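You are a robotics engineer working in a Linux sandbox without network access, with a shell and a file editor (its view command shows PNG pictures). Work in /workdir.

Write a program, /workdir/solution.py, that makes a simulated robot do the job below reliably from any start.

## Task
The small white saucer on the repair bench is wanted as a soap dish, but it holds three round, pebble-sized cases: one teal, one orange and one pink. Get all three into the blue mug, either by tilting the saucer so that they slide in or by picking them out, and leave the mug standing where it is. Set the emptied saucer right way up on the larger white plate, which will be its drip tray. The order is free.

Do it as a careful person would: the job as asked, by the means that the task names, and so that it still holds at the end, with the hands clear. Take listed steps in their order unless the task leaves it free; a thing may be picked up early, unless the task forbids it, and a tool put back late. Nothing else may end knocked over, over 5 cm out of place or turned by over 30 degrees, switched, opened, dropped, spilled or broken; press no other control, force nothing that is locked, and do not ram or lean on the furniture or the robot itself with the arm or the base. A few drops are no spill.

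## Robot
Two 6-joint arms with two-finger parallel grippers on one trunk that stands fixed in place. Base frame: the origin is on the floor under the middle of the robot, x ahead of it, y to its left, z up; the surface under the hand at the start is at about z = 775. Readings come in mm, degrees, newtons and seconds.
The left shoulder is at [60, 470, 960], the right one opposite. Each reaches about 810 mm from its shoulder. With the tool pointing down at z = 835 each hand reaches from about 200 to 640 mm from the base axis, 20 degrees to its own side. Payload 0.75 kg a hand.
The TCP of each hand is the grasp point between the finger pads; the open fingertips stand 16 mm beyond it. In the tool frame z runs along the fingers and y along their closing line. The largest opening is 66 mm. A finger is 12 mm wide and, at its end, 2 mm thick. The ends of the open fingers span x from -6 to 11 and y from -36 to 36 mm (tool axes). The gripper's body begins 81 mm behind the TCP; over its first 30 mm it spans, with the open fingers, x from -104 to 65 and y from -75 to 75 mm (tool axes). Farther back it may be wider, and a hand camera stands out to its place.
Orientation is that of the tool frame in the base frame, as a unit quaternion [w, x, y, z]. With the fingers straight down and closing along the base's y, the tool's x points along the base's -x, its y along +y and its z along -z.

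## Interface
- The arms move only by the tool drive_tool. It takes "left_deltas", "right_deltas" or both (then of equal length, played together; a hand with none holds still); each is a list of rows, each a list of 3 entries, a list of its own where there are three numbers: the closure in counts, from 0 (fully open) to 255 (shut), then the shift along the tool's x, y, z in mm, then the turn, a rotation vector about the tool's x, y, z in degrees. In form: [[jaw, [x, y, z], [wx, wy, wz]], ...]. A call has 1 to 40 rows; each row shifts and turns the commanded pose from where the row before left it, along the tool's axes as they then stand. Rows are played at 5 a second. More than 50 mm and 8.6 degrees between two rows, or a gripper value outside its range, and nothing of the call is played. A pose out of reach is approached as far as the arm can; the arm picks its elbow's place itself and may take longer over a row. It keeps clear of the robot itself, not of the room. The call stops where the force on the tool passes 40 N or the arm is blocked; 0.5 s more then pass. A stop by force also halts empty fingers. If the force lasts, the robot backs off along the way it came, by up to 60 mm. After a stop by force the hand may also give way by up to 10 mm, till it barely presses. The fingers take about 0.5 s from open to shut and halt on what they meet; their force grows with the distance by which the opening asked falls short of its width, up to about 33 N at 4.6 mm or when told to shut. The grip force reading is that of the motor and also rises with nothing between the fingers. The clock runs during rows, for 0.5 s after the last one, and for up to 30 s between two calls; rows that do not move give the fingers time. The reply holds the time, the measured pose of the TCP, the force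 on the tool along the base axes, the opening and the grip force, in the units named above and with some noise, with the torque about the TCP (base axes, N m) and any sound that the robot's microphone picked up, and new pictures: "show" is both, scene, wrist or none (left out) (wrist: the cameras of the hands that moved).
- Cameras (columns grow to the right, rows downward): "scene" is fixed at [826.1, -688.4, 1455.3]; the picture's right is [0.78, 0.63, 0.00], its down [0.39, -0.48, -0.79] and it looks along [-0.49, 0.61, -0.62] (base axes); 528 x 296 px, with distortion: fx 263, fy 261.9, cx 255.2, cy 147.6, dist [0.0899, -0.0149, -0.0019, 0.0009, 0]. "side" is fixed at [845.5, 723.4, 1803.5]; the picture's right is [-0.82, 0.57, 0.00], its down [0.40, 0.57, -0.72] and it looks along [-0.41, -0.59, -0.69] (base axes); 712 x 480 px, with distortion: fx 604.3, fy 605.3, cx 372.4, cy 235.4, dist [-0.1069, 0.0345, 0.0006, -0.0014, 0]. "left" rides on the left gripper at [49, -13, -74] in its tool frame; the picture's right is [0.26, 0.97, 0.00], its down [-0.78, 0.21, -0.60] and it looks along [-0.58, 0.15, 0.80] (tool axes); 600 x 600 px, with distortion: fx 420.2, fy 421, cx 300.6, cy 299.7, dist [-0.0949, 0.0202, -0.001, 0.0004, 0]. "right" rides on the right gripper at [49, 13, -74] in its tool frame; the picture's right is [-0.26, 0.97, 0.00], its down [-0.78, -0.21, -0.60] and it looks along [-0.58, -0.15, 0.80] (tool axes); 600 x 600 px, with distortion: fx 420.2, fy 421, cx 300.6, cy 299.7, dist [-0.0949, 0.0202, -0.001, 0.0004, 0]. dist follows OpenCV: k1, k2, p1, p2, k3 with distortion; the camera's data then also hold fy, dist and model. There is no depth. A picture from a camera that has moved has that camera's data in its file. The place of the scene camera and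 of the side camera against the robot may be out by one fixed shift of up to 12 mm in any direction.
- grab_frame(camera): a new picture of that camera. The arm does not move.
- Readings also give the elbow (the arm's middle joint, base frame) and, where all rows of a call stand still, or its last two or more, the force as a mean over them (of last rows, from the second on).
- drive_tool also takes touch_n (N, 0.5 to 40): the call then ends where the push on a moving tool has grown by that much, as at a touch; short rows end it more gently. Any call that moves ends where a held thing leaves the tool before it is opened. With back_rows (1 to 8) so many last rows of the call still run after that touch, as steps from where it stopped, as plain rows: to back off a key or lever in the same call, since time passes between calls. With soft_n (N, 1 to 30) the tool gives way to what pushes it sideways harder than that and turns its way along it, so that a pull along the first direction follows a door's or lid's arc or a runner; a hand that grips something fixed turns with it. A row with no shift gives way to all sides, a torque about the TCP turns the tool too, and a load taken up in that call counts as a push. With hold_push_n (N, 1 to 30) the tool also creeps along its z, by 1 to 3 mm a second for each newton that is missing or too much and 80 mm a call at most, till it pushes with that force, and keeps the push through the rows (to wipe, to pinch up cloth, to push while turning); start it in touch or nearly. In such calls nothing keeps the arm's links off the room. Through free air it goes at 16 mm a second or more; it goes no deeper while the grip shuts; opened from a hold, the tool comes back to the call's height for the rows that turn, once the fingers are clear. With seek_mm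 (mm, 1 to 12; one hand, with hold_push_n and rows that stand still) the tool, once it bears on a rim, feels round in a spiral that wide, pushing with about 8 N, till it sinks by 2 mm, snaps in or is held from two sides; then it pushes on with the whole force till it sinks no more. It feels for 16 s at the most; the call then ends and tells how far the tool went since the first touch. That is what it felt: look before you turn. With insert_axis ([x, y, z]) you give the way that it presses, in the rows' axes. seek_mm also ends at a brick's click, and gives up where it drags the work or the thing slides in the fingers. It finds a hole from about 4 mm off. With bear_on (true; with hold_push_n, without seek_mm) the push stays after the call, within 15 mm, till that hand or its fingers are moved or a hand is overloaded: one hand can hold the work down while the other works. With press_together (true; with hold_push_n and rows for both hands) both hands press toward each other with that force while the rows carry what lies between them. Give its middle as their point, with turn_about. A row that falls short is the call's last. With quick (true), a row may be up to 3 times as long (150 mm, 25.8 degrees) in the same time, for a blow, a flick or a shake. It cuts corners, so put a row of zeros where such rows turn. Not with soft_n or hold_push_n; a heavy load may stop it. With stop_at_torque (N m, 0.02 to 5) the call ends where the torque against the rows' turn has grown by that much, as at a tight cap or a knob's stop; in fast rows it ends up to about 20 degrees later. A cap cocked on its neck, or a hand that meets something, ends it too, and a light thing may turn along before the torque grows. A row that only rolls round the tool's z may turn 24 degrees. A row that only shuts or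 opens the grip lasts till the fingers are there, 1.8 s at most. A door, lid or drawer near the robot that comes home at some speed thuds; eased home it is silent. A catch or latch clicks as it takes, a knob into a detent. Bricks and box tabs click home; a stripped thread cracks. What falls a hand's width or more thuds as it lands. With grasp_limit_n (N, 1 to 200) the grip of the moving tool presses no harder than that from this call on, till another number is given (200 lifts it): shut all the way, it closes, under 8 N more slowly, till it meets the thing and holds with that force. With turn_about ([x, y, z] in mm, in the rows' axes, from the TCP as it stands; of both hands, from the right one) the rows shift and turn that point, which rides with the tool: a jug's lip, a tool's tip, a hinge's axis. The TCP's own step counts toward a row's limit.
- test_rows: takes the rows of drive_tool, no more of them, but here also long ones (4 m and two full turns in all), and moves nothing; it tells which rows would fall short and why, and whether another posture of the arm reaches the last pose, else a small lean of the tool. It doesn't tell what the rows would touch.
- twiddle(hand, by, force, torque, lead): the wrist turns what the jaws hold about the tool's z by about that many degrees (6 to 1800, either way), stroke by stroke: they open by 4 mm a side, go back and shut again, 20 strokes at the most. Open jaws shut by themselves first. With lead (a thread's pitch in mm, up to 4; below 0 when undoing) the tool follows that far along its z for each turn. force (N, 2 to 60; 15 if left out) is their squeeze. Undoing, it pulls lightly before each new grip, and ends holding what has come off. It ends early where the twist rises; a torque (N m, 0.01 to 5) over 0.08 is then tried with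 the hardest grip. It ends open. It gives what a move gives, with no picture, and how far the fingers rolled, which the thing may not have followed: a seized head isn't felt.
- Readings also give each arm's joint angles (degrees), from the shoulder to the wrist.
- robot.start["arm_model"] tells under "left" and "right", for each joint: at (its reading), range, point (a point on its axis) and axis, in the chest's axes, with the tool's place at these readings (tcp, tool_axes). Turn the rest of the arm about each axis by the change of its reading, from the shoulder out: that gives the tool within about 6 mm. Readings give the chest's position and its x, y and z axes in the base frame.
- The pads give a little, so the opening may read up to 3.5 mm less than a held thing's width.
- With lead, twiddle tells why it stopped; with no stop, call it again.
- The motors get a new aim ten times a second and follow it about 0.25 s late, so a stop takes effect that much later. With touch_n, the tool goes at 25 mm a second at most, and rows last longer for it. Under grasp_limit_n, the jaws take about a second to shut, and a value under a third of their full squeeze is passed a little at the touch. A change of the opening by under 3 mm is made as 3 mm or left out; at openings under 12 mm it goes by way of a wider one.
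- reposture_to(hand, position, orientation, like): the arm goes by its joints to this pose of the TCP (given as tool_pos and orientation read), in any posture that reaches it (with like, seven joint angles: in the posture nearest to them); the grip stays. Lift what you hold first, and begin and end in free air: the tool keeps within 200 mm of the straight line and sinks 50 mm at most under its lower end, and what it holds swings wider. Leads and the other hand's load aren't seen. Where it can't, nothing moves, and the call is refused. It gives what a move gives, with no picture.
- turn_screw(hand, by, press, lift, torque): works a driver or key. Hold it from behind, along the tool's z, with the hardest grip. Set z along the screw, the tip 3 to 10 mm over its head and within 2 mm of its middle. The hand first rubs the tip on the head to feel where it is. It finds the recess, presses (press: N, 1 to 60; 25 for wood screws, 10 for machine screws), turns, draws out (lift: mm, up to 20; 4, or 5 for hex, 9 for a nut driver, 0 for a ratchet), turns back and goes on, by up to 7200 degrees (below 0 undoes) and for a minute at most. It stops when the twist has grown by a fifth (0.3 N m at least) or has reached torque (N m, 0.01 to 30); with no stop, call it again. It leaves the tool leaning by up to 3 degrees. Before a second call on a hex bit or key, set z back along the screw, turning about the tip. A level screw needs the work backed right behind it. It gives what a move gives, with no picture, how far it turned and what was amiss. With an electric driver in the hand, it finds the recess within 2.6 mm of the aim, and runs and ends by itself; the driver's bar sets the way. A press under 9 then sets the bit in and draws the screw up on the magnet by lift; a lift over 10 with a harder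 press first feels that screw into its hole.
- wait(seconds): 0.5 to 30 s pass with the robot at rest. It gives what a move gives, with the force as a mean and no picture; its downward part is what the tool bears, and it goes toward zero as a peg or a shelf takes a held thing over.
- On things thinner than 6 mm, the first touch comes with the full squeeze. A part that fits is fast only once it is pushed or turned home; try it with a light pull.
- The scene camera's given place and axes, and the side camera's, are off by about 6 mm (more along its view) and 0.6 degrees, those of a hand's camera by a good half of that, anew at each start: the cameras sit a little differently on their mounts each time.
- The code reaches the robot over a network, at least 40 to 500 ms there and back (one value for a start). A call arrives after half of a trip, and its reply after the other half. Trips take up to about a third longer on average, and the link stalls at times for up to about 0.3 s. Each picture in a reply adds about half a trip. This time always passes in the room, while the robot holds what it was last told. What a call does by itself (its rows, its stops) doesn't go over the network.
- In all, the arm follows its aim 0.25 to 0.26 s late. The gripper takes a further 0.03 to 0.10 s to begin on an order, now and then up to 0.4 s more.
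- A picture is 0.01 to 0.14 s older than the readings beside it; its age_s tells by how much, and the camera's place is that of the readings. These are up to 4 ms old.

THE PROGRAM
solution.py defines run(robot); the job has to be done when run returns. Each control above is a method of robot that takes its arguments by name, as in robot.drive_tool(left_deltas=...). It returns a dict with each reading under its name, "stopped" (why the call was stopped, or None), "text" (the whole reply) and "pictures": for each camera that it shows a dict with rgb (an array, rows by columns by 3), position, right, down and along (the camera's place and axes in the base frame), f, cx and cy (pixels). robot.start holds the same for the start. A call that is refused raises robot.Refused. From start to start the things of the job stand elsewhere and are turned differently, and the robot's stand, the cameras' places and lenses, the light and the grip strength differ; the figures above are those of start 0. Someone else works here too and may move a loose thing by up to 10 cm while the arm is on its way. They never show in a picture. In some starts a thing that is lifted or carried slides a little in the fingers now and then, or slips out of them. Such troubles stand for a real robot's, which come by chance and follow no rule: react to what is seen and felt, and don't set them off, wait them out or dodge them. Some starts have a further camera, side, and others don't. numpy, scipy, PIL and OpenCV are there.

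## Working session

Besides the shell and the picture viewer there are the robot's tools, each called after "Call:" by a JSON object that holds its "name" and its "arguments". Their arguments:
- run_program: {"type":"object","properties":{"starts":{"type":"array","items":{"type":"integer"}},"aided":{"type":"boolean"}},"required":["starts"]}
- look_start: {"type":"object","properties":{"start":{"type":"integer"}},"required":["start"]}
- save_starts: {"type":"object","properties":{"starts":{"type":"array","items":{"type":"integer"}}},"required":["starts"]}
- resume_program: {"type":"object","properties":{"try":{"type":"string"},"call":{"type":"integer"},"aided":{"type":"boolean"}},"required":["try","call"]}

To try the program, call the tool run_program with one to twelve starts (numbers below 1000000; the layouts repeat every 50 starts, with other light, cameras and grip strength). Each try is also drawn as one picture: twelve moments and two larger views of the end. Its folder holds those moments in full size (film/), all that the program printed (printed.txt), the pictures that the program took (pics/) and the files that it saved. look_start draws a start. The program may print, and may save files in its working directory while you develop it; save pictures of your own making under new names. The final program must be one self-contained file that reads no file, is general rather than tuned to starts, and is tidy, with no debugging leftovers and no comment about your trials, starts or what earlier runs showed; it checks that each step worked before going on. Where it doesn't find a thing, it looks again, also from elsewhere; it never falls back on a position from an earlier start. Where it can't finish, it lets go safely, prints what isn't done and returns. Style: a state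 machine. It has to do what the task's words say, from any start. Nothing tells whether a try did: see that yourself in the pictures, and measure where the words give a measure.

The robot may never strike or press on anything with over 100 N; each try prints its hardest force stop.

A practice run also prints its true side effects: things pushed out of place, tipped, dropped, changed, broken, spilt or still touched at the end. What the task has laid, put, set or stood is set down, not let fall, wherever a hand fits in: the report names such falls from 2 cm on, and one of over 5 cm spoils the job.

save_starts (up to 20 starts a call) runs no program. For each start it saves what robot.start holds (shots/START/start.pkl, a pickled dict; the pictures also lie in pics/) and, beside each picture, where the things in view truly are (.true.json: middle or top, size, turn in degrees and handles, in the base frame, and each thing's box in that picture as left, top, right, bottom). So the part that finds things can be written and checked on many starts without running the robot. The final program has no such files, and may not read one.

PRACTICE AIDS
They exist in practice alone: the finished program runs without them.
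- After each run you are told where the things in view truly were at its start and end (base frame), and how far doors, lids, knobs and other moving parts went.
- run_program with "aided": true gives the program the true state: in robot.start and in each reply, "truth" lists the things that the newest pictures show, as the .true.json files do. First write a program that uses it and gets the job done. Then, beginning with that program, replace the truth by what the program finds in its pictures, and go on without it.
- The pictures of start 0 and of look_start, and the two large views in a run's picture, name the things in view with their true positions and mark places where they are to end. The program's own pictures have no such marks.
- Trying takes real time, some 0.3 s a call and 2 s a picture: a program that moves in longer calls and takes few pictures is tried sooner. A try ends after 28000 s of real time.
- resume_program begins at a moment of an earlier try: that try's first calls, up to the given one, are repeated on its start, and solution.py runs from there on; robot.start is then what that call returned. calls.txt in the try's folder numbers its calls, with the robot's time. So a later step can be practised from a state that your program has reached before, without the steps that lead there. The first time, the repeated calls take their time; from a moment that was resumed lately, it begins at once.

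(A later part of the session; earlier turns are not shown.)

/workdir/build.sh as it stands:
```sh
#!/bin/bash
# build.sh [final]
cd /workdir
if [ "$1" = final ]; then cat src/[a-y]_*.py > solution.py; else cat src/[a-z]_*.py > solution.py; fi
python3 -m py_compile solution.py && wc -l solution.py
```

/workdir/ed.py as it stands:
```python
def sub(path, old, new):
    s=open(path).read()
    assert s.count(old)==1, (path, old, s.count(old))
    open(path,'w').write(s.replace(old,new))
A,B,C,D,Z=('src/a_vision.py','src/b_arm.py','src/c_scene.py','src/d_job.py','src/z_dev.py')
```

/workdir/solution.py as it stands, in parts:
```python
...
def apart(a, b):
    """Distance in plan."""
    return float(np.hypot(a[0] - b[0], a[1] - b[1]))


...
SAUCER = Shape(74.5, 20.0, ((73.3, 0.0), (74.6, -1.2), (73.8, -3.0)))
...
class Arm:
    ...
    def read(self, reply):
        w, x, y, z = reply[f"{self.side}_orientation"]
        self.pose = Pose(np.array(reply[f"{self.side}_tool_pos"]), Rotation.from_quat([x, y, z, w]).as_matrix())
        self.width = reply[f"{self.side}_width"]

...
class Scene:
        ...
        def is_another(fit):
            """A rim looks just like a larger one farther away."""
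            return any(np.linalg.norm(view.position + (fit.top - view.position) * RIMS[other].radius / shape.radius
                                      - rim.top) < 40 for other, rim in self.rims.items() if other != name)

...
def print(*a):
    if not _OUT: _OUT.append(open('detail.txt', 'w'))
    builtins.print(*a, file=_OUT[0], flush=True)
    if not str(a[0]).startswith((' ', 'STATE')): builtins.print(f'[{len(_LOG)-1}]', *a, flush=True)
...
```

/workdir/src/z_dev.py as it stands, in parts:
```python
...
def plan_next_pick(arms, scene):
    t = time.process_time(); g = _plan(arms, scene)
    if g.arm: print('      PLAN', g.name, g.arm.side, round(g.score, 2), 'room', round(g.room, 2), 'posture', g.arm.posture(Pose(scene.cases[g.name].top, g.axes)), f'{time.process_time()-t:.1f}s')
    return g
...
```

```bash
cd /workdir && cat src/b_arm.py
```

```text
# ---------------------------------------------------------------- the arms

DOWN = np.diag([-1.0, 1.0, -1.0])
UPPER_ARM, FOREARM, HAND = 305.9, 300.0, 200.0
REACH, EASY_REACH = 584.0, 572.0     # shoulder to wrist; farther out the joints' friction reads like a collision
TRAVEL_Z = 940.0                     # clears the mug with a load in the fingers and a sagging arm
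WIDEST = 66.0
SKEW = 3.2                           # how far the true hand commonly leans from its reading, about each level axis
TIPS = np.array([2.9, 0.0, 16.0])    # midway between the fingertips, in the tool frame
FINGER_EDGES = (((7.7, 2.6, 16.0), (12.7, 12.8, -8.3), 0.08, 1.0, 20),
                ((7.6, 0.0, 16.0), (-1.9, 0.0, 16.0), 0.1, 0.9, 10),
                ((-1.9, 0.0, 16.0), (-10.4, 2.3, -8.3), 0.05, 1.6, 25))


class Setback(Exception):
    """A step did not work."""


@dataclass(frozen=True)
class Pose:
    position: np.ndarray
    axes: np.ndarray

    def place(self, points):
        return self.position + np.asarray(points) @ self.axes.T

    def local(self, points):
        return (np.asarray(points) - self.position) @ self.axes

    def moved(self, shift):
        return Pose(self.position + shift, self.axes)

    def backed(self, distance):
        return self.moved(-distance * self.axes[:, 2])


def pointing(azimuth, tilt=0.0, roll=0.0):
    """Tool axes with the fingers leant from straight down toward the azimuth, then rolled about their length."""
    return turn([0, 0, azimuth]) @ turn([0, -tilt, 0]) @ DOWN @ turn([0, 0, roll])


def finger_points(opening, side, lengths=(0, 4, 8, 12, 18, 25, 35, 45, 57, 70, 97)):
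    points = []
    for length in lengths:
        wide, thick = min(length, 68), min(length, 60)
        for x in np.linspace(-3 - 0.38 * wide, 8 + 0.3 * wide + 6 * (length > 50), 4):
            points += [(x, side * (opening / 2 + y), TIPS[2] - length) for y in (0.08 * thick, 2 + 0.47 * thick)]
    return np.array(points)


def box_points(*spans):
    return np.array(list(itertools.product(*(np.linspace(a, b, 2 + int((b - a) / 30)) for a, b in spans))))


def gripper_points(opening):
    return np.vstack([finger_points(opening, -1), finger_points(opening, 1),
                      box_points((-25, 25), (-75, 75), (-111, -81)), box_points((25, 65), (-27, 27), (-98, -74)),
                      box_points((-104, -55), (-25, 25), (-140, -92)), box_points((-30, 30), (-35, 35), (-220, -111))])


class Arm:
    """One arm with its hand camera.

    aim is the commanded pose and pose the one read from the motors. The true hand leans against the reading by a
    skew that changes with the posture; it is learnt from the look of level rims.
    """

    def __init__(self, robot, side, crew):
        self.robot, self.side, self.crew = robot, side, crew
        self.shoulder = np.add(robot.start["chest position"], robot.start["arm_model"][side]["point"][1])
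        self.read(robot.start)
        self.aim, self.opening = self.pose, WIDEST
        self.skew, self.skew_covariance, self.looked_from = np.zeros(2), np.eye(2) * SKEW ** 2, self.posture(self.pose)
        view = View(robot.start["pictures"][side])
        self.mount = Pose(self.pose.local(view.position), self.pose.axes.T @ view.axes)
        self.given_mount, self.finger_views = self.mount, []
        self.calibrate(view)

    def read(self, reply):
        w, x, y, z = reply[f"{self.side}_orientation"]
        self.pose = Pose(np.array(reply[f"{self.side}_tool_pos"]), Rotation.from_quat([x, y, z, w]).as_matrix())
        self.width = reply[f"{self.side}_width"]

    # -- kinematics

    def posture(self, pose):
        """A pose as the wrist's azimuth and distance in plan, the tool's height, and its lean and twist."""
        wrist = pose.backed(HAND).position - self.shoulder
        local = turn([0, 0, -bearing(wrist)]) @ pose.axes
        lean = swing(-UP, local[:, 2])
        twist = turn_vector(DOWN @ turn(-lean) @ local)[2]
        return np.array([bearing(wrist), np.hypot(*wrist[:2]), pose.position[2], lean[0], lean[1], twist])

    def from_posture(self, posture, reach=REACH + 3.0):
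        """The pose of a posture, drawn in toward the shoulder where it is out of reach."""
        azimuth, distance, z, lean_x, lean_y, twist = posture
        axes = turn([0, 0, azimuth]) @ turn([lean_x, lean_y, 0]) @ DOWN @ turn([0, 0, twist])
        distance = min(distance, np.sqrt(reach ** 2 - (z - HAND * axes[2, 2] - self.shoulder[2]) ** 2))
        return Pose(at_height(self.shoulder + distance * heading(azimuth) + HAND * axes[:, 2], z), axes)

    def reaches(self, *poses):
        """Whether the poses are well within the joints' ranges, with the wrist bent clear of its singular line."""
        for pose in poses:
            wrist = pose.backed(HAND).position - self.shoulder
            span = np.linalg.norm(wrist)
            if not 170 < span < REACH:
                return False
            droop = np.arccos((span ** 2 + FOREARM ** 2 - UPPER_ARM ** 2) / (2 * span * FOREARM))
            local = pointing(bearing(wrist), 90 + np.degrees(np.arcsin(wrist[2] / span) - droop)).T @ pose.axes
            bend = np.degrees(np.arccos(np.clip(local[2, 2], -1, 1)))
            rolls = bearing(local[:, 2]), bearing(local[2] * [-1, 1, 1]), self.posture(pose)[5]
            if not (22 < bend < 118 and max(map(abs, rolls)) < 160):
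                return False
        return True

    def skew_turn(self, pose):
        return turn(turn([0, 0, self.posture(pose)[0]])[:, :2] @ self.skew)

    def true(self, pose=None):
        """The hand as it truly stands at a pose that is read, or at the present one."""
        pose = pose or self.pose
        return Pose(pose.position, self.skew_turn(pose) @ pose.axes)

    def unskewed(self, axes):
        """The axes to command near the present pose so that the hand truly has the given ones."""
        return self.skew_turn(self.pose).T @ axes

    def bringing(self, point, target, axes):
        """The pose with these axes that brings a point of the tool to the target."""
        return Pose(target - self.true(Pose(target, axes)).axes @ point, axes)

    # -- motion

    def drive(self, path, rest=1, **options):
        """Lead the commanded pose along a path. Returns the last reply; its "stopped" tells if it was cut short."""
        jaw = round(255 * (1 - self.opening / WIDEST))
        path = list(path) + [path[-1] if path else self.aim] * rest
        for first in range(0, len(path), 40):
            poses = [self.aim, *path[first:first + 40]]
            rows = [[jaw, a.local(b.position).tolist(), turn_vector(a.axes.T @ b.axes).tolist()]
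                    for a, b in zip(poses, poses[1:])]
            reply = self.robot.drive_tool(**{f"{self.side}_deltas": rows}, **options)
            self.read(reply)
            self.aim = poses[-1]
            if reply["stopped"] or "out of reach" in reply["text"]:
                for arm in self.crew:
                    arm.read(reply)
                    arm.aim = arm.pose
                return dict(reply, stopped=reply["stopped"] or "out of reach")
        return reply

    def follow(self, path):
        stopped = self.drive(path)["stopped"]
        if stopped:
            raise Setback(f"the {self.side} arm was stopped ({stopped})")

    def line(self, shift, step):
        count = int(np.linalg.norm(shift) / step) + 1
        return [self.aim.moved(shift * k / count) for k in range(1, count + 1)]

    def sweep(self, postures, step):
        """The path from the commanded pose through some postures."""
        path, start = [self.aim], self.posture(self.aim)
        for end in postures:
            for count in itertools.count(1):
                leg = [self.from_posture(p) for p in np.linspace(start, end, count + 1)[1:]]
                if all(np.linalg.norm(b.position - a.position) < step
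                       and np.linalg.norm(turn_vector(a.axes.T @ b.axes)) < 8 for a, b in zip(path[-1:] + leg, leg)):
                    break
            path, start = path + leg, end
        return path[1:]

    def travel(self, goal, step=35.0, height=TRAVEL_Z):
        """Go up, across above everything on the bench, and down to the goal."""
        start, end = self.posture(self.aim), self.posture(goal)
        above = [self.posture(self.from_posture(np.r_[p[:2], max(p[2], height), p[3:]], EASY_REACH))
                 for p in (start, end)]
        self.follow(self.sweep([*above, end], step))

    def glide(self, goal, step=15.0):
        self.follow(self.sweep([self.posture(goal)], step))

    def shift(self, shift, step=10.0):
        self.follow(self.line(np.asarray(shift, float), step))

    def arrive(self, position, step=6.0):
        """Go the last stretch by the readings.

        Joint friction makes the tool drop when it is corrected upward or inward, so only other errors are corrected.
        """
        self.shift(position - self.pose.position, step)
        outward = heading(self.posture(self.pose)[0])
        for _ in range(2):
            error = position - self.pose.position
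            error -= max(error[2], 0) * UP + min(error @ outward, 0) * outward
            if np.linalg.norm(error) > 1.5:
                self.shift(error, step)
        if np.linalg.norm(position - self.pose.position) > 12.0:
            raise Setback(f"the {self.side} hand was held up")

    def grip(self, opening, **options):
        self.opening = opening
        self.drive([], rest=5, **options)

    def lower_to_touch(self, z):
        """Step down to about this height, till the tool no longer follows."""
        self.shift((z + 10.0 - self.pose.position[2]) * UP, 6.0)
        for _ in range(4):
            before = self.pose.position[2]
            self.shift(-6.0 * UP, 3.0)
            if not z - 10.0 < self.pose.position[2] < before - 3.0:
                break

    def back_off(self, distance):
        """Draw back along the fingers, then rise, as far as the arm gets."""
        self.drive(self.sweep([self.posture(self.aim.backed(distance))], 8.0))
        self.drive(self.sweep([self.posture(self.aim.moved(45.0 * UP))], 12.0))

    def park(self):
        pose = self.from_posture([-np.sign(self.shoulder[1]) * 15, 250, 1080, 0, 0, 0])
        if np.linalg.norm(self.aim.position - pose.position) > 25:
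            self.travel(pose)

    # -- sight

    def viewpoint(self, point, nearest=220):
        """A pose from which the camera sees the point as closely and as steeply as the arm allows."""
        for distance, tilt in itertools.product(range(nearest, 760, 40), (-20, -10, 0, 10, 20)):
            sight = self.mount.axes @ unit(np.array([0.0, max(-0.15, np.tan(np.radians(tilt - 5.0))), 1.0]))
            axes = pointing(bearing(point - self.shoulder), tilt)
            pose = Pose(point - axes @ (self.mount.position + distance * sight), axes)
            if pose.position[2] >= TRAVEL_Z and self.reaches(pose):
                return pose
        raise Setback(f"the {self.side} hand has no view of the place")

    def look(self):
        view = View(self.drive([], rest=2, show="wrist")["pictures"][self.side])
        if len(self.finger_views) < 3 and self.opening > 40:
            self.calibrate(view)
        posture = self.posture(self.pose)
        kept = np.exp(-0.005 - np.linalg.norm((posture - self.looked_from) / [400, 2000, 2000, 200, 200, 200]))
        self.skew, self.looked_from = kept * self.skew, posture
        self.skew_covariance = kept ** 2 * self.skew_covariance + (1 - kept ** 2) * np.eye(2) * SKEW ** 2
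        self.place_camera(view)
        for side in (-1, 1):
            for lengths in ((0, 25), (25, 45), (45, 70)):
                view.hidden |= grown(view.cover(self.true().place(finger_points(self.width, side, lengths))), 3)
        return view

    def place_camera(self, view):
        hand = self.true()
        view.position, view.axes = hand.place(self.mount.position), hand.axes @ self.mount.axes

    def calibrate(self, view):
        """Find the camera's place on the hand: the one that lays the fingers' edges on edges of its pictures."""
        view = copy.copy(view)
        view.position, view.axes = self.given_mount.position, self.given_mount.axes
        points, along = [], []
        for side, (start, end, first, last, count) in itertools.product((-1, 1), FINGER_EDGES):
            start, end = (np.add([start, end], [0, self.width / 2, 0]) * [1, side, 1])
            points += [start + t * (end - start) for t in np.linspace(first, last, count)]
            along += [unit(end - start)] * count
        points = np.array(points)
        across = unit(view.project(points + along) - view.project(points))[:, ::-1] * [1, -1]
        self.finger_views.append((view, points, across))
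        best = np.zeros(3)
        for blur, spans, steps in ((1.4, (8, 8, 16), (0.67, 0.67, 1.6)), (0.6, (0.7, 0.7, 1.6), (0.14, 0.14, 0.32))):
            shifts = best + np.array(list(itertools.product(
                *(np.arange(-span, span + 0.01, step) for span, step in zip(spans, steps))))) @ view.axes.T
            best = shifts[np.argmax(sum(seen.edge_strength(edge, normals, -shifts, blur)
                                        for seen, edge, normals in self.finger_views))]
        self.mount = self.given_mount.moved(best)

    def level(self, view, rim):
        """Learn the skew from the fit of a rim that is known to be level, and correct the view by it."""
        basis = turn([0, 0, self.posture(self.pose)[0]])[:2, :2]
        error = swing(rim.axis, UP)[:2]
        inverse = np.linalg.inv(basis @ self.skew_covariance @ basis.T + rim.covariance[3:, 3:] + np.eye(2) * 0.3 ** 2)
        if error @ inverse @ error > 20:
            return rim
        gain, before = self.skew_covariance @ basis.T @ inverse, self.true()
        self.skew = self.skew + gain @ error
        self.skew_covariance = self.skew_covariance - gain @ basis @ self.skew_covariance
        self.place_camera(view)
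        after = self.true()
        return replace(rim, top=after.place(before.local(rim.top)), axis=after.axes @ before.axes.T @ rim.axis)
```

```bash
cd /workdir && cat src/c_scene.py
```

```text
# ---------------------------------------------------------------- the scene

RIMS = {"plate": PLATE, "saucer": SAUCER, "mug": MUG}
RIM_HEIGHTS = {"plate": (20.0,), "saucer": (65.0, 23.0), "mug": (95.0,)}    # the saucer on its tape roll, or off it
HOLLOWS = {"saucer": (14.0, 38.0), "plate": (13.0, 65.0)}    # depth under the rim, radius of the floor
SAUCER_UNDERSIDE = ((36.0, -20.0), (74.0, -3.0))
WALL_SLOPE = 20.0
PINCH_RADIUS, PINCH_DEPTH = 58.0, 8.5    # the place of the fingertips on the saucer's wall, from the rim's middle
ANY_LEAN = (UP, *(turn(18.0 * heading(azimuth)) @ UP for azimuth in range(0, 360, 60)))
HANDLE_RADIUS, HANDLE_Z = 78.0, BENCH_Z + 87.0
TAPE_RADIUS, TAPE_Z = 58.0, BENCH_Z + 48.0


def middle(case):
    return case.top - 10.0 * case.axis


def gap(points, centre, radius, top):
    """Distance of points from an upright cylinder; negative inside it."""
    beside = np.hypot(points[..., 0] - centre[0], points[..., 1] - centre[1]) - radius
    above = points[..., 2] - top
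    return np.where((beside > 0) & (above > 0), np.hypot(beside, above), np.maximum(beside, above))


class Scene:
    """Where the things of the job were last seen."""

    def __init__(self):
        self.rims, self.cases, self.in_mug = {}, {}, set()
        self.edge = self.tape_roll = None
        self.failed_grasps = []

    def inside(self, name, points):
        """The height of a dish's inner face under points."""
        depth, floor = HOLLOWS[name]
        rim, radius = self.rims[name], RIMS[name].radius
        offset = np.asarray(points)[..., :2] - rim.top[:2]
        sunk = np.clip((radius - np.linalg.norm(offset, axis=-1)) / (radius - floor), 0, 1)
        return rim.top[2] - depth * sunk - offset @ rim.axis[:2] / rim.axis[2]

    def in_saucer(self, case):
        return apart(case.top, self.rims["saucer"].top) < SAUCER.radius and case.top[2] > self.rims["saucer"].top[2] - 15

    def seat(self):
        """Where the saucer's rim is to be."""
        return Fit(self.rims["plate"].top + 9.0 * UP, UP)

    def failures(self, name, axes):
        """How often a grasp like this one has failed."""
        return sum(name == other and np.trace(tried.T @ axes) > 2.8 for other, tried in self.failed_grasps)

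    def clearance(self, points, but=None):
        """Distance of points from the bench and from all things on it but one case."""
        gaps = [points[..., 2] - BENCH_Z]
        for name, rim in self.rims.items():
            if name != but:
                top = self.inside(name, points) if name in HOLLOWS else rim.top[2]
                gaps.append(gap(points, rim.top, RIMS[name].radius, top))
        if self.tape_roll is not None:
            gaps.append(gap(points, self.tape_roll, TAPE_RADIUS, TAPE_Z))
        for name, case in self.cases.items():
            if name != but:
                gaps.append(gap(points, middle(case), 18.0, middle(case)[2] + 18.0 - 8.0 * abs(case.axis[2])))
        return np.min(gaps, axis=0)

    def room(self, pose, opening, but=None):
        """The gripper's least clearance, as a share of the margin it needs. The mug's handle may point any way."""
        local = gripper_points(opening)
        points, margins = pose.place(local), 5.0 + 0.13 * (TIPS[2] - local[:, 2])
        handle = np.maximum(gap(points, self.rims["mug"].top, HANDLE_RADIUS, HANDLE_Z) / margins, 0.15)
        return float(min(np.min(self.clearance(points, but) / margins), handle.min(), 1.0))

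    def find_rim(self, view, name, near=None, rise=8.0, least=0.62, axes=(UP,)):
        """The best fit of a dish's or the mug's rim, anywhere or about where it was, or None."""
        shape, heights = RIMS[name], BENCH_Z + np.array(RIM_HEIGHTS[name])

        def guesses():
            if near:
                yield from guesses_near(view, shape, near)
            for z in heights:
                yield from itertools.product(ring_candidates(view, shape, z, near and near.top, 150.0), axes)

        def is_another(fit):
            """A rim looks just like a larger one farther away."""
            return any(np.linalg.norm(view.position + (fit.top - view.position) * RIMS[other].radius / shape.radius
                                      - rim.top) < 40 for other, rim in self.rims.items() if other != name)

        fits = []
        for top, axis in guesses():
            fit = fit_shape(view, shape, top, axis, 10.0, rise)
            if fit.matched > least and fit.seen > 0.25 and np.abs(fit.top[2] - heights).min() < 35 and not is_another(fit):
                fits.append(fit)
                if near and fit.matched > 0.88:
                    break
        return max(fits, key=lambda fit: fit.matched * fit.seen ** 0.3, default=None)

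    def find_saucer_on_plate(self, view):
        """White on white, the saucer is best told by the ring in its middle."""
        plate = self.rims["plate"].top
        fits = [fit_shape(view, WELL, plate + [dx, dy, -7.0], UP, 12.0, 2.0, least=4.0)
                for dx, dy in itertools.product(range(-60, 61, 15), repeat=2) if np.hypot(dx, dy) < 65]
        well = max(fits, key=lambda fit: fit.matched * fit.seen)
        return replace(well, top=well.top + 13.0 * well.axis) if well.matched * well.seen > 0.6 else None

    def under_pixel(self, view, pixel, height):
        """Where the ray of a pixel is the given height over what lies beneath it."""
        for name in HOLLOWS:
            if name in self.rims:
                point = self.rims[name].top
                for _ in range(3):
                    point = view.on_plane(pixel, self.inside(name, point) + height)
                if apart(point, self.rims[name].top) < RIMS[name].radius - 8:
                    return point
        return view.on_plane(pixel, BENCH_Z + height)

    def find_case(self, view, name):
        """The best fit of a case that lies flat or stands on edge outside the mug, or None."""
        shape = CASES[name]
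        masks = {other: view.coloured(other) for other in CASES}
        own = masks.pop(name) & (view.hidden == 0) & (view.cover(body_points(MUG, self.rims["mug"].top)) == 0)
        rows, columns = np.nonzero(own)
        if len(rows):
            own[rows, columns] = view.on_plane(np.c_[columns, rows], BENCH_Z)[:, 0] > self.edge
        others = solid(np.any(list(masks.values()), axis=0), 5)
        _, labels, stats, centres = cv2.connectedComponentsWithStats(solid(own, 3))
        best, best_overlap = None, 0.6
        for index in 1 + np.argsort(-stats[1:, cv2.CC_STAT_AREA])[:6]:
            blob, guess = labels == index, self.under_pixel(view, centres[index], 10.0)
            expected = view.cover(body_points(shape, guess + 10.0 * UP)).sum()
            if not (self.edge < guess[0] < WORK_X[1] and 0.3 * expected < blob.sum() < 1.7 * expected):
                continue
            on_edge = self.under_pixel(view, centres[index], 18.0)
            rise = 1.5 if guess[2] > BENCH_Z + 11.0 else 4.0
            for centre, axis in [(guess, UP)] + [(on_edge, heading(azimuth)) for azimuth in range(0, 180, 30)]:
                fit = fit_shape(view, shape, centre + 10.0 * axis, axis, 7.0, rise, 6.0, skip=others, least=5.0)
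                cover = (view.cover(body_points(shape, fit.top, fit.axis)) > others) & (view.hidden == 0)
                overlap = (cover & blob).sum() / (cover | blob).sum()
                if overlap > best_overlap and fit.matched > 0.5:
                    best, best_overlap = fit, overlap + 0.15 * (axis is UP)
                if best_overlap > 0.92:
                    return best
        return best

    def seen_in_mug(self, view, name):
        mug = self.rims["mug"].top
        opening = view.cover(mug + revolve(((33.0, 0.0),))) > view.hidden
        return (view.coloured(name) & opening).sum() > 0.01 * max(opening.sum(), 2000)


# ---------------------------------------------------------------- planning

@dataclass(frozen=True)
class Grasp:
    score: float
    arm: Arm = None
    name: str = None
    axes: np.ndarray = None
    opening: float = 0.0
    room: float = -np.inf


def grasp_point(case, axes):
    """Where the fingertips go: just under the case's middle, and past it the more the fingers lean."""
    lean = at_height(axes[:, 2], 0.0)
    return middle(case) + 8.0 * lean + (5.0 * np.linalg.norm(lean) - 2.5) * UP


def tool_directions(arm, point):
    azimuth = bearing(point - arm.shoulder)
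    for tilt in (0, 10, 20, 25, 30, 35, 40, 45, 50):
        for aside, roll in itertools.product(range(-90, 90, 10), (0, 180)):
            yield pointing(azimuth + aside, tilt, roll), tilt / 200 + abs(aside + roll) / 4000


def plan_grasp(arm, scene, name):
    """The roomiest way for an arm to take a case across its round side or by its faces."""
    case, best = scene.cases[name], Grasp(-np.inf)
    for axes, cost in tool_directions(arm, case.top):
        cost += 0.3 * max(scene.failures(name, axes) - 1, 0)
        askew = abs(axes[:, 1] @ case.axis)
        pose = Pose(grasp_point(case, axes) - axes @ TIPS, axes)
        if 1.0 - cost > best.score and not 0.25 < askew < 0.98 and arm.reaches(pose):
            opening = 48.0 if askew < 0.5 else 42.0
            room = scene.room(pose, opening, but=name)
            if room - cost > best.score and arm.reaches(pose.backed(100.0)):
                best = Grasp(room - cost, arm, name, axes, opening, room)
    return best


def drop_point(mug, axes):
    """Where the fingertips go: just inside the mug's mouth, and past its middle the more the fingers lean."""
    return mug.top + 15.0 * at_height(axes[:, 2], 0.0) + 8.0 * axes[2, 2] * UP


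def plan_drop(arm, scene):
    """The most upright tool axes with which an arm gets into the mug, or None."""
    mug = scene.rims["mug"]
    for tilt in (0, 10, 20, 30):
        axes = pointing(bearing(mug.top - arm.shoulder), tilt)
        pose = Pose(drop_point(mug, axes) - axes @ TIPS, axes)
        if arm.reaches(pose, pose.backed(90.0)):
            return axes
    return None


def plan_next_pick(arms, scene):
    """The first grasp of the roomiest order. An arm that can't reach the mug has to pass the case on."""
    drops = [plan_drop(arm, scene) for arm in arms]
    costs = [0.65 if axes is None else 0.7 * np.hypot(*axes[:2, 2]) for axes in drops]

    @functools.cache
    def best(name, rest):
        later = copy.copy(scene)
        later.cases = {other: scene.cases[other] for other in (name, *rest)}
        grasps = [plan_grasp(arm, later, name) for arm in arms]
        return max((replace(grasp, score=grasp.score - cost) for grasp, cost in zip(grasps, costs)),
                   key=lambda grasp: grasp.score)

    def merit(grasps):
        scores = np.array([grasp.score for grasp in grasps])
        return np.sum(np.clip(scores, -2.0, 0.6) + 0.1 * np.maximum(scores, 0.0)) + 0.01 * scores[0]

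    return max(([best(name, frozenset(order[k + 1:])) for k, name in enumerate(order)]
                for order in itertools.permutations(scene.cases)), key=merit)[0]


def plan_pinch(arm, scene, saucer, opening):
    """Tool axes for a hand that holds the saucer's edge where the saucer lies.

    The fingers close from above and below with the camera on the upper side, and point somewhat aside, which keeps
    the wrist bent. The flattest pitch with room under the gripper is taken, at a place where the edge stands free.
    """
    side, points, options = np.sign(arm.mount.position[1]), gripper_points(opening), []
    for pitch, aside in itertools.product(range(28, 64, 2), range(15, 106, 10)):
        level = pointing(bearing(saucer.top - arm.shoulder) + side * aside, 90.0 - pitch, side * 90.0)
        axes = turn(swing(UP, saucer.axis)) @ level
        pose = Pose(rim_point(saucer, axes) - axes @ TIPS, axes)
        if arm.reaches(pose, pose.backed(100.0), pose.moved(90.0 * UP)):
            gaps = scene.clearance(pose.place(points), but="saucer")
            cost = pitch / 4 + abs(aside - 28) / 200 + 4.0 * max(scene.failures("saucer", axes) - 1, 0)
            if gaps[points[:, 2] < -40].min() > 13.0:
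                options.append((min(gaps.min(), 0.0) - cost, axes))
    if not options:
        raise Setback("there is no room for a hand at the saucer's edge")
    return max(options, key=lambda option: option[0])[1]


def rim_point(saucer, axes):
    """Where the fingertips go: on the saucer's wall, a pad's length in from its near edge."""
    inward = unit(axes[:, 2] - (axes[:, 2] @ saucer.axis) * saucer.axis)
    return saucer.top - PINCH_RADIUS * inward - PINCH_DEPTH * saucer.axis


def pinched(arm, saucer):
    """The saucer's rim in the tool frame, once the fingers have turned its sloping wall into their plane."""
    side = np.sign(arm.mount.position[1])
    _, axis, inward = (turn([-side * WALL_SLOPE, 0, 0]) * [1, side, 1]).T
    top = TIPS + PINCH_RADIUS * inward + PINCH_DEPTH * axis
    return Fit(np.r_[arm.true().local(saucer.top)[0], top[1:]], axis)


def plan_aside(arms, scene, arm, axes):
    """A free place on the bench that both arms reach, and the tool axes turned about the vertical to suit it."""
    upright = turn([0, 0, -arm.posture(arm.pose)[0]]) @ axes
    places = level_grid(scene.edge + np.arange(60, 161, 20), np.arange(-160, 201, 20), BENCH_Z).reshape(-1, 3)
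    options = []
    for place, aside in itertools.product(places, range(-60, 61, 30)):
        pose = Pose(place + 25.0 * UP, turn([0, 0, bearing(place - arm.shoulder) + aside]) @ upright)
        free = [apart(place, rim.top) - RIMS[name].radius - 35 * (name == "mug") for name, rim in scene.rims.items()]
        free += [apart(place, case.top) - 18.0 for case in scene.cases.values()]
        cost = max(apart(place, other.shoulder) for other in arms) / 600 + abs(aside) / 3000
        if arm.reaches(pose, pose.moved(60.0 * UP)):
            options.append((min(min(free) / 70, scene.room(pose, 48.0)) - cost, place, pose.axes))
    if not options:
        raise Setback("there is no place to pass the case on")
    return max(options, key=lambda option: option[0])[1:]
```

```bash
cd /workdir && cat src/d_job.py
```

```text
# ---------------------------------------------------------------- the job

SEARCH_PLACES = [np.array([x, y, BENCH_Z]) for x in (400.0, 570.0) for y in (-330.0, -110.0, 110.0, 330.0)]
MOST_STEPS, MOST_SETBACKS = 100, 10


@dataclass
class Load:
    """What a hand holds and the pose where it took it; of the saucer also its rim in the tool frame."""
    arm: Arm
    name: str
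    taken_at: Pose
    rim: Fit = None

    def placed(self, pose=None):
        hand = self.arm.true(pose)
        return Fit(hand.place(self.rim.top), hand.axes @ self.rim.axis)


class Job:
    """The state machine. Each state does one step, checks it, and returns the next state or raises a Setback."""

    def __init__(self, robot):
        self.robot, self.scene, self.arms = robot, Scene(), []
        self.arms += [Arm(robot, side, self.arms) for side in ("left", "right")]
        self.fixed_cameras = [camera for camera in ("side", "scene") if camera in robot.start["pictures"]]
        self.grasp = self.load = None
        self.refuted = {name: [] for name in RIMS}
        self.plate_offsets, self.let_go_in_mug = {}, set()
        self.saucer_lifted = self.saucer_strayed = self.saucer_set = False

    def run(self):
        state, setbacks = self.survey, 0
        for step in itertools.count():
            if step == MOST_STEPS:
                state, setbacks = self.give_up, max(setbacks, MOST_SETBACKS)
            try:
                state = state()
            except (Setback, self.robot.Refused) as setback:
                print(f"Setback: {setback}")
                setbacks += 1
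                if setbacks > MOST_SETBACKS + 2:
                    state = self.report
                else:
                    state = self.recover if setbacks <= MOST_SETBACKS else self.give_up
            if state is None:
                return

    # -- looking

    def by_distance(self, point):
        return sorted(self.arms, key=lambda arm: apart(arm.shoulder, point))

    def use(self, arm):
        for other in self.arms:
            if other is not arm:
                other.park()
        return arm

    def fixed_view(self, camera):
        return View(self.robot.grab_frame(camera=camera)["pictures"][camera])

    def look_down(self, point, distance=220, arm=None):
        arm = self.use(self.load.arm if self.load else arm or self.by_distance(point)[0])
        if not self.load:
            arm.opening = WIDEST
        arm.travel(arm.viewpoint(point, distance))
        return arm, arm.look()

    def track(self, arm, view, name, least=0.62):
        """Find a rim about where it was in a hand's picture. Returns whether it is there."""
        rim = self.scene.find_rim(view, name, self.scene.rims[name], least=least)
        if rim:
            self.scene.rims[name] = rim if self.may_lean(name) else arm.level(view, rim)
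        return rim is not None

    def may_lean(self, name):
        return name == "saucer" and self.saucer_strayed

    def confirm(self, arm, view, name):
        """Find a rim that has to be in a hand's picture. Returns how far it is from where it was."""
        known = self.scene.rims[name].top
        if not self.track(arm, view, name):
            self.refuted[name].append(known)
            raise Setback(f"the {name} is not where it was")
        return apart(known, self.scene.rims[name].top)

    def track_all(self, arm, view):
        for name, rim in list(self.scene.rims.items()):
            if view.shows(view.project(body_points(RIMS[name], rim.top))).mean() > 0.3:
                self.track(arm, view, name, least=0.8)

    def overviews(self, missing):
        """Pictures from the fixed cameras, again with the arms out of their way, then from the hands all over."""
        yield from ((None, self.fixed_view(camera)) for camera in self.fixed_cameras)
        self.use(self.load and self.load.arm)
        yield from ((None, self.fixed_view(camera)) for camera in self.fixed_cameras)
        last_seen = [self.scene.rims[name].top for name in missing if name in self.scene.rims]
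        yield from self.sweep(last_seen + sorted(SEARCH_PLACES, key=lambda place: -place[1]))

    def sweep(self, places):
        for place in places:
            yield self.look_down(place, 340)

    def see_held_saucer(self):
        """Find how the saucer sits in the fingers. Returns whether it is seen there."""
        arm = self.load.arm
        view, hand, near = arm.look(), arm.true(), self.load.placed()
        for top, axis in guesses_near(view, SAUCER, near):
            fit = fit_shape(view, SAUCER, top, axis, 10.0, 15.0, 10.0)
            tips = (hand.place(TIPS) - fit.top) @ turn(swing(UP, fit.axis))
            if fit.matched > 0.82 and fit.seen > 0.2 and np.hypot(np.hypot(*tips[:2]) - 60.0, tips[2] + 8.0) < 17.0:
                self.load.rim = Fit(hand.local(fit.top), fit.axis @ hand.axes)
                return True
        return False

    def holds(self):
        if self.load.name == "saucer":
            return self.see_held_saucer() or self.load.arm.width > 0.5
        return 15.0 < self.load.arm.width < 42.0

    def witness_plate(self, witness):
        """The plate as the idle hand and the fixed cameras see it, for as long as they are asked."""
        for camera in (witness.side, *self.fixed_cameras):
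            view = witness.look() if camera == witness.side else self.fixed_view(camera)
            offset = self.plate_offsets.get(camera, 0.0)
            if self.load:
                saucer = self.load.placed()
                view.hidden |= grown(view.cover(body_points(SAUCER, saucer.top - offset, saucer.axis)), 3)
            rim = self.scene.find_rim(view, "plate", Fit(self.scene.rims["plate"].top - offset, UP), 2.0)
            if rim:
                yield camera, (witness.level(view, rim) if camera == witness.side else rim).top

    def plate_moved(self, witness):
        """Follow the plate, which the carried saucer hides from the hand that carries it."""
        plate = self.scene.rims["plate"].top
        for camera, top in self.witness_plate(witness):
            if camera in self.plate_offsets:
                top = at_height(top + self.plate_offsets[camera], plate[2])
                if apart(top, plate) > 12.0:
                    self.scene.rims["plate"] = Fit(top, UP)
                return apart(top, plate) > 12.0
        raise Setback("the plate is not seen")

    # -- states

    def survey(self):
        """Find the plate, the saucer and the mug roughly."""
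        missing = ["plate", "mug"] if self.saucer_strayed or self.saucer_set else list(RIMS)
        for arm, view in self.overviews(missing):
            if not arm and not self.scene.edge:
                self.scene.edge = bench_edge(view)
            for name in list(missing):
                rim = self.scene.find_rim(view, name, rise=8.0 if arm else 2.0, least=0.8 if name == "mug" else 0.68)
                if rim and (arm or sum(apart(rim.top, place) < 30 for place in self.refuted[name]) < 2):
                    self.scene.rims[name] = Fit((arm.level(view, rim) if arm else rim).top, UP)
                    missing.remove(name)
            if not missing:
                self.scene.edge = self.scene.edge or min(rim.top[0] for rim in self.scene.rims.values()) - 50.0
                return self.deposit if self.load else self.find_saucer if self.saucer_strayed else self.inspect
        raise Setback(f"not found: {', '.join(missing)}")

    def inspect(self):
        """Find the cases that are not yet in the mug: in the saucer, where they were, or wherever they fell.

        One that was let go in the mug and shows nowhere is hidden by the mug's wall."""
        scene = self.scene
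        last_seen, scene.cases = scene.cases, {}

        def note(view):
            for name in set(CASES) - scene.in_mug - set(scene.cases):
                case = scene.find_case(view, name)
                if case:
                    scene.cases[name] = case
            return len(scene.cases) + len(scene.in_mug) == len(CASES)

        complete = False
        if not self.saucer_set:
            arm, view = self.look_down(scene.rims["saucer"].top, arm=self.by_distance(scene.rims["mug"].top)[0])
            self.confirm(arm, view, "saucer")
            complete = note(view)
        places = [middle(case) for name, case in last_seen.items() if name not in scene.cases] + [scene.rims["mug"].top]
        places += sorted(SEARCH_PLACES, key=lambda place: apart(place, places[-1]))
        while places and not complete:
            place = places.pop(0)
            arm, view = self.look_down(place, 220 if place[2] > BENCH_Z else 300)
            self.track_all(arm, view)
            scene.in_mug |= {name for name in set(CASES) - set(scene.cases) if scene.seen_in_mug(view, name)}
            complete = note(view)
        scene.in_mug |= self.let_go_in_mug - set(scene.cases)
        self.let_go_in_mug.clear()
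        self.grasp = plan_next_pick(self.arms, scene) if scene.cases else None
        if self.grasp and self.grasp.room > -0.5:
            return self.pick
        if not self.saucer_set and not any(scene.in_saucer(case) for case in scene.cases.values()):
            return self.take_saucer
        return self.withdraw

    def pick(self):
        """Take the planned case, looking at it again on the way in."""
        grasp, scene = self.grasp, self.scene
        arm, name = self.use(grasp.arm), grasp.name

        def goal():
            return arm.bringing(TIPS, grasp_point(scene.cases[name], grasp.axes), grasp.axes)

        scene.failed_grasps.append((name, grasp.axes))
        arm.opening = grasp.opening
        arm.travel(goal().backed(100.0))
        for leeway, distance in ((45.0, 35.0), (15.0, 0.0)):
            view = arm.look()
            self.track_all(arm, view)
            case = scene.find_case(view, name)
            if not case or apart(middle(case), middle(scene.cases[name])) > leeway:
                raise Setback(f"the {name} case is not where it was")
            scene.cases[name] = case
            if distance:
                arm.glide(goal().backed(distance))
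        arm.arrive(goal().position)
        arm.grip(0.0)
        self.load = Load(arm, name, arm.pose)
        arm.glide(arm.aim.moved(45.0 * UP))
        if not self.holds():
            raise Setback(f"the {name} case is not in the fingers")
        scene.failed_grasps.pop()
        del scene.cases[name]
        return self.deposit

    def put_aside(self):
        """Set the case down where the arm that reaches the mug can take it."""
        arm, name = self.load.arm, self.load.name
        place, axes = plan_aside(self.arms, self.scene, arm, self.load.taken_at.axes)
        goal = arm.bringing(TIPS, place + 7.5 * UP, axes)
        arm.travel(goal.moved(25.0 * UP), step=25.0)
        arm.lower_to_touch(goal.position[2])
        self.let_go(48.0)
        arm.back_off(25.0)
        self.scene.cases[name] = Fit(place + 20.0 * UP, UP)
        return self.inspect

    def deposit(self):
        """Lower the case into the mug's mouth and let it go there."""
        arm, name, scene = self.load.arm, self.load.name, self.scene
        axes = plan_drop(arm, scene)
        if axes is None:
            return self.put_aside

        def goal():
            return arm.bringing(TIPS, drop_point(scene.rims["mug"], axes), axes)

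        def mug_moved():
            view = arm.look()
            view.hidden |= grown(solid(view.coloured(name), 9), 5)
            return self.confirm(arm, view, "mug")

        arm.travel(goal().backed(90.0), step=25.0)
        if mug_moved() > 45.0:
            return self.deposit
        arm.glide(goal().backed(40.0))
        if mug_moved() > 15.0:
            raise Setback("the mug has moved")
        arm.arrive(goal().position)
        if mug_moved() > 12.0:
            raise Setback("the mug has moved")
        self.let_go(arm.width + 7.0)
        self.let_go_in_mug.add(name)
        arm.shift(-90.0 * axes[:, 2], 25.0)
        arm.opening = WIDEST
        view = arm.look()
        if self.track(arm, view, "mug") and scene.seen_in_mug(view, name):
            scene.in_mug.add(name)
        return self.inspect

    def take_saucer(self):
        """Measure the plate in the posture of setting down, then pinch the saucer's edge and lift it."""
        scene = self.scene
        arm, witness = self.by_distance(scene.rims["plate"].top)
        self.use(arm).opening = 32.0
        if not self.saucer_strayed and scene.rims["saucer"].top[2] > TAPE_Z:
            scene.tape_roll = scene.rims["saucer"].top

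        def pinch(saucer, axes):
            return arm.bringing(TIPS, rim_point(saucer, axes), axes)

        arm.travel(pinch(scene.seat(), plan_pinch(arm, scene, scene.seat(), 14.0)).backed(100.0))
        witness.opening = WIDEST
        witness.travel(witness.viewpoint(scene.rims["plate"].top, 480))
        if self.confirm(arm, arm.look(), "plate") > 50.0:
            return self.take_saucer
        self.plate_offsets = {}
        self.plate_offsets = {camera: scene.rims["plate"].top - top for camera, top in self.witness_plate(witness)}

        def saucer():
            return scene.rims["saucer"] if self.saucer_strayed else replace(scene.rims["saucer"], axis=UP)

        axes = wanted = plan_pinch(arm, scene, saucer(), arm.opening)
        scene.failed_grasps.append(("saucer", wanted))
        arm.travel(pinch(saucer(), axes).backed(100.0))
        for leeway, distance in ((55.0, 42.0), (15.0, 0.0)):
            if self.confirm(arm, arm.look(), "saucer") > leeway:
                raise Setback("the saucer has moved")
            if distance:
                axes = arm.unskewed(wanted)
                arm.glide(pinch(saucer(), axes).backed(distance))
        arm.arrive(pinch(saucer(), axes).position)
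        arm.grip(0.0)
        self.load, self.saucer_lifted = Load(arm, "saucer", arm.pose, pinched(arm, saucer())), True
        arm.shift(max(70.0, BENCH_Z + 130.0 - arm.pose.position[2]) * UP, 12.0)
        if not self.holds():
            raise Setback("the saucer is not in the fingers")
        scene.failed_grasps.pop()
        return self.set_saucer

    def set_saucer(self):
        """Lower the saucer onto the plate till its far side bears, then ease the near side down and draw back."""
        load, scene = self.load, self.scene
        arm, witness = load.arm, next(other for other in self.arms if other is not load.arm)
        axes = arm.unskewed(plan_pinch(arm, scene, scene.seat(), 14.0))

        def goal():
            underside = load.rim.top + revolve(SAUCER_UNDERSIDE) @ turn(swing(UP, load.rim.axis)).T
            pose = arm.bringing(load.rim.top - 10.0 * load.rim.axis, scene.rims["plate"].top, axes)
            points = arm.true(pose).place(underside)
            return pose.moved(-UP * np.min(points[:, 2] - scene.inside("plate", points)))

        arm.travel(goal().moved(50.0 * UP), step=15.0, height=arm.aim.position[2])
        if not self.holds():
            raise Setback("the saucer is not in the fingers")
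        if self.plate_moved(witness):
            return self.set_saucer
        arm.glide(goal().moved(22.0 * UP), 10.0)
        self.see_held_saucer()
        arm.arrive(goal().position, 4.0)
        if self.plate_moved(witness):
            raise Setback("the plate has moved")
        self.let_go(14.0)
        lower_tip = min(arm.true().place(TIPS + [0.0, side * 7.0, 0.0])[2] for side in (-1, 1))
        arm.shift(min(scene.rims["plate"].top[2] - 2.0 - lower_tip, 0.0) * UP, 4.0)
        back = -unit(at_height(axes[:, 2], 0.0))
        arm.shift(30.0 * back + 12.0 * UP, 5.0)
        arm.shift(20.0 * back + 50.0 * UP, 15.0)
        return self.check_saucer

    def check_saucer(self):
        """See from above that the saucer lies in the plate's middle."""
        scene = self.scene
        scene.rims.pop("saucer", None)
        arm, view = self.look_down(scene.rims["plate"].top, 260)
        self.saucer_lifted, self.saucer_strayed = False, True
        self.confirm(arm, view, "plate")
        saucer = scene.find_saucer_on_plate(view)
        if not saucer or apart(saucer.top, scene.rims["plate"].top) > 35.0:
            raise Setback("the saucer is not in the plate's middle")
        self.saucer_strayed, self.saucer_set = False, True
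        return self.withdraw if len(scene.in_mug) == len(CASES) else self.inspect

    def find_saucer(self):
        """Find a saucer that has come to rest elsewhere, and how it leans."""
        scene = self.scene
        scene.rims.pop("saucer", None)
        plate = scene.rims["plate"].top
        places = [plate] if scene.tape_roll is None else [plate, (plate + scene.tape_roll) / 2]
        for arm, view in self.sweep(places + sorted(SEARCH_PLACES, key=lambda place: apart(place, plate))):
            self.track_all(arm, view)
            saucer = scene.find_saucer_on_plate(view)
            if saucer and apart(saucer.top, scene.rims["plate"].top) < 30.0:
                return self.check_saucer
            saucer = scene.find_rim(view, "saucer", saucer, least=0.72, axes=ANY_LEAN) or saucer
            if saucer and saucer.seen > 0.6:
                scene.rims["saucer"] = saucer
                return self.take_saucer
        raise Setback("the saucer is not found")

    def let_go(self, opening):
        self.load.arm.grip(opening)
        self.load = None

    def recover(self):
        """Back away from whatever went wrong, see what the hands hold, and go on from there."""
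        if self.load and not self.holds():
            self.let_go(32.0)
        for arm in self.arms:
            if arm.pose.position[2] < TRAVEL_Z - 40.0:
                arm.back_off(0.0 if self.load and self.load.name == "saucer" else 35.0)
        if self.load and self.load.name == "saucer":
            return self.set_saucer
        return self.check_saucer if self.saucer_lifted else self.survey

    def give_up(self):
        """Put back what is held."""
        if self.load:
            arm, origin = self.load.arm, self.load.taken_at
            arm.travel(origin.moved(25.0 * UP), step=15.0)
            arm.lower_to_touch(origin.position[2])
            self.let_go(arm.width + 14.0)
            arm.back_off(35.0)
        return self.withdraw

    def withdraw(self):
        self.use(None)
        return self.report

    def report(self):
        for name in CASES:
            if name not in self.scene.in_mug:
                print(f"Not done: the {name} case was not seen in the mug.")
        if not self.saucer_set:
            print("Not done: the saucer was not seen on the plate.")


def run(robot):
    Job(robot).run()
```

```bash
cd /workdir && ./build.sh final && awk 'length>120{print FILENAME": "FNR": "length}' src/[a-d]_*.py; python3 -m pyflakes solution.py 2>&1 | head; python3 - <<'E'
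import ast,re
s=open('/workdir/solution.py').read()
t=ast.parse(s)
names=set()
for n in ast.walk(t):
    if isinstance(n,(ast.FunctionDef,ast.ClassDef)): names.add(n.name)
    if isinstance(n,ast.Name) and isinstance(n.ctx,ast.Store): names.add(n.id)
    if isinstance(n,ast.Attribute) and isinstance(n.ctx,ast.Store): names.add(n.attr)
    if isinstance(n,ast.alias): names.add(n.asname or n.name)
    if isinstance(n,ast.arg): names.add(n.arg)
for k in sorted(names):
    c=len(re.findall(r'\b'+re.escape(k)+r'\b',s))
    if c<2: print('unused?',k)
E
cat runs/020_start227/printed.txt | tail -30; ls runs | tail -40
```

```text
1325 solution.py
src/c_scene.py: 44: 121
src/c_scene.py: 93: 123
python3.13: No module named pyflakes
[97] INJECTED ('set', 'saucer', 0.4) [470.6, -122.5, 904.5] 0.0
[98] TEXT []
[98] Setback: the right arm was stopped (injected slip)
[103] Setback: the saucer is not in the plate's middle
[121] Setback: the saucer is not in the fingers
[128] Setback: the saucer is not in the plate's middle
[137] Setback: there is no room for a hand at the saucer's edge
[149] Setback: there is no room for a hand at the saucer's edge
[161] Setback: there is no room for a hand at the saucer's edge
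[173] Setback: there is no room for a hand at the saucer's edge
[185] Setback: there is no room for a hand at the saucer's edge
[197] Setback: there is no room for a hand at the saucer's edge
[209] Setback: there is no room for a hand at the saucer's edge
[211] Not done: the saucer was not seen on the plate.
[211] TRAIL sur ins pic dep ins pic dep put ins pic dep ins pic dep ins tak set REC che REC sur fin tak REC che REC sur fin tak REC sur fin tak REC sur fin tak REC sur fin tak REC sur fin tak REC sur fin tak REC sur fin tak giv wit REP | MB 227
017_start172
017_start175
017_start176
017_start179
018_start200
018_start201
018_start202
018_start203
018_start204
018_start207
018_start208
018_start210
018_start211
018_start216
018_start220
018_start224
019_start201
019_start202
019_start203
019_start204
019_start206
019_start207
019_start209
019_start212
019_start213
019_start214
019_start217
019_start219
020_start204
020_start205
020_start209
020_start215
020_start218
020_start221
020_start222
020_start223
020_start225
020_start226
020_start227
020_start228
```

View /workdir/runs/020_start227/film.png

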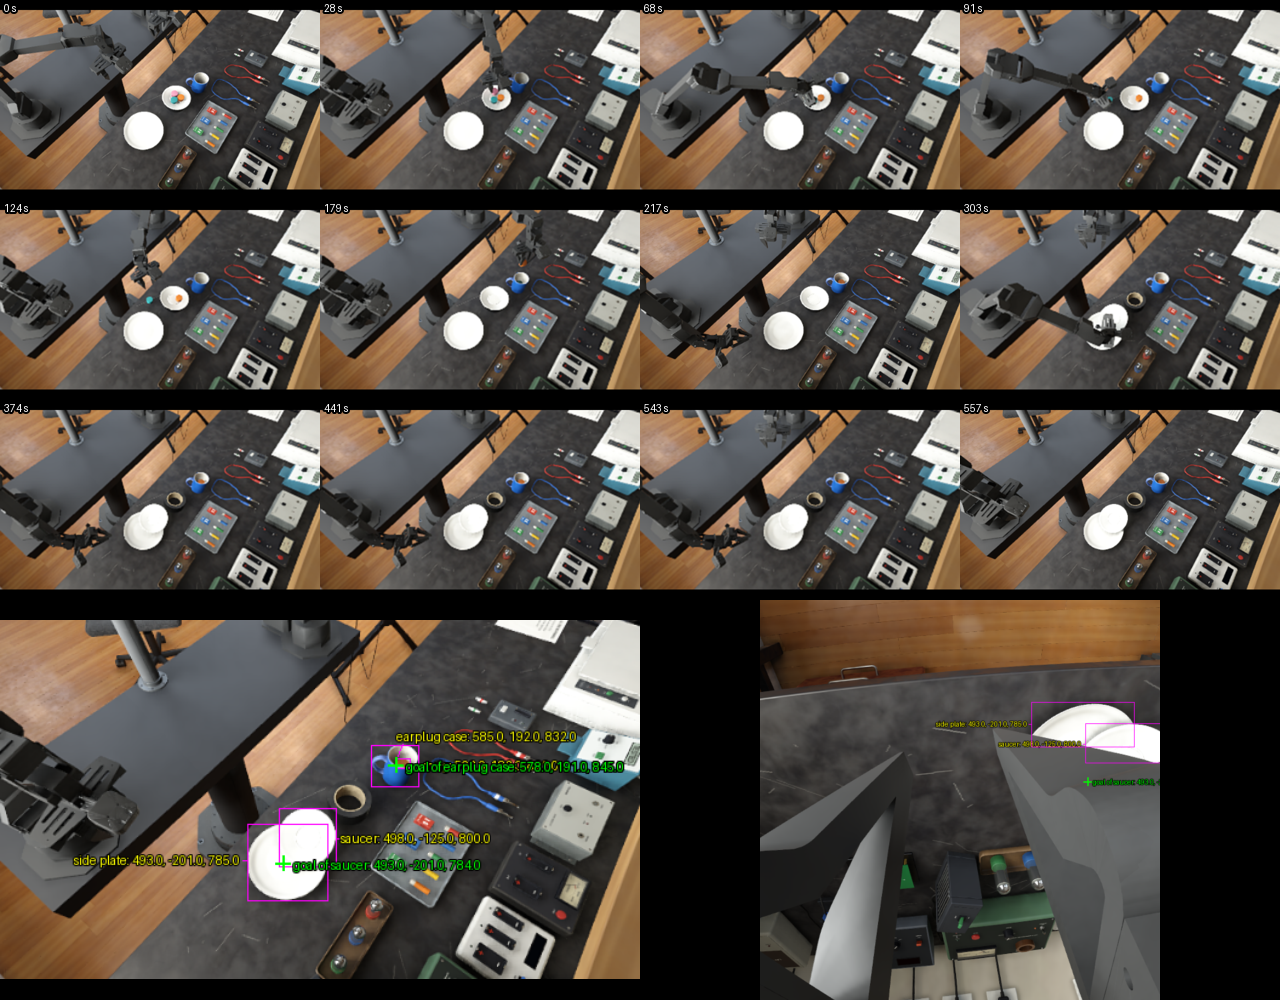

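```bash
cd /workdir && cp -r src src_bak4 && python3 - <<'E'
from ed import *
sub(C, '''        return apart(case.top, self.rims["saucer"].top) < SAUCER.radius and case.top[2] > self.rims["saucer"].top[2] - 15
''', '''        rim = self.rims["saucer"].top
        return apart(case.top, rim) < SAUCER.radius and case.top[2] > rim[2] - 15
''')
sub(C, '''            if fit.matched > least and fit.seen > 0.25 and np.abs(fit.top[2] - heights).min() < 35 and not is_another(fit):
''', '''            at_its_height = np.abs(fit.top[2] - heights).min() < 35
            if fit.matched > least and fit.seen > 0.25 and at_its_height and not is_another(fit):
''')
sub(D, '''        self.grasp = plan_next_pick(self.arms, scene) if scene.cases else None
''', '''        self.grasp = plan_next_pick(self.arms, scene) if scene.cases else None
''')
E
sed -i 's/^FAULTS = .*/FAULTS = {}/' src/z_dev.py
./build.sh final && awk 'length>120' solution.py; grep -nE "pickle|open\(|truth|print\(|dev|trial|start [0-9]" solution.py
```

```text
1327 solution.py
234:    prior(change) gives further residuals in standard deviations. Returns the change and its covariance.
302:    trials = np.array(list(itertools.product(span, span, np.linspace(0.88, 1.12, 9))))
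303:    costs = sum(view.nearest(slope, centre + (pixel - centre) * trials[:, 2:] + trials[:, :2]) @ normal
306:        best = trials[np.argmin(costs)]
307:        costs[np.linalg.norm(trials[:, :2] - best[:2], axis=1) < 14] = np.inf
955:                print(f"Setback: {setback}")
1321:                print(f"Not done: the {name} case was not seen in the mug.")
1323:            print("Not done: the saucer was not seen on the plate.")
```

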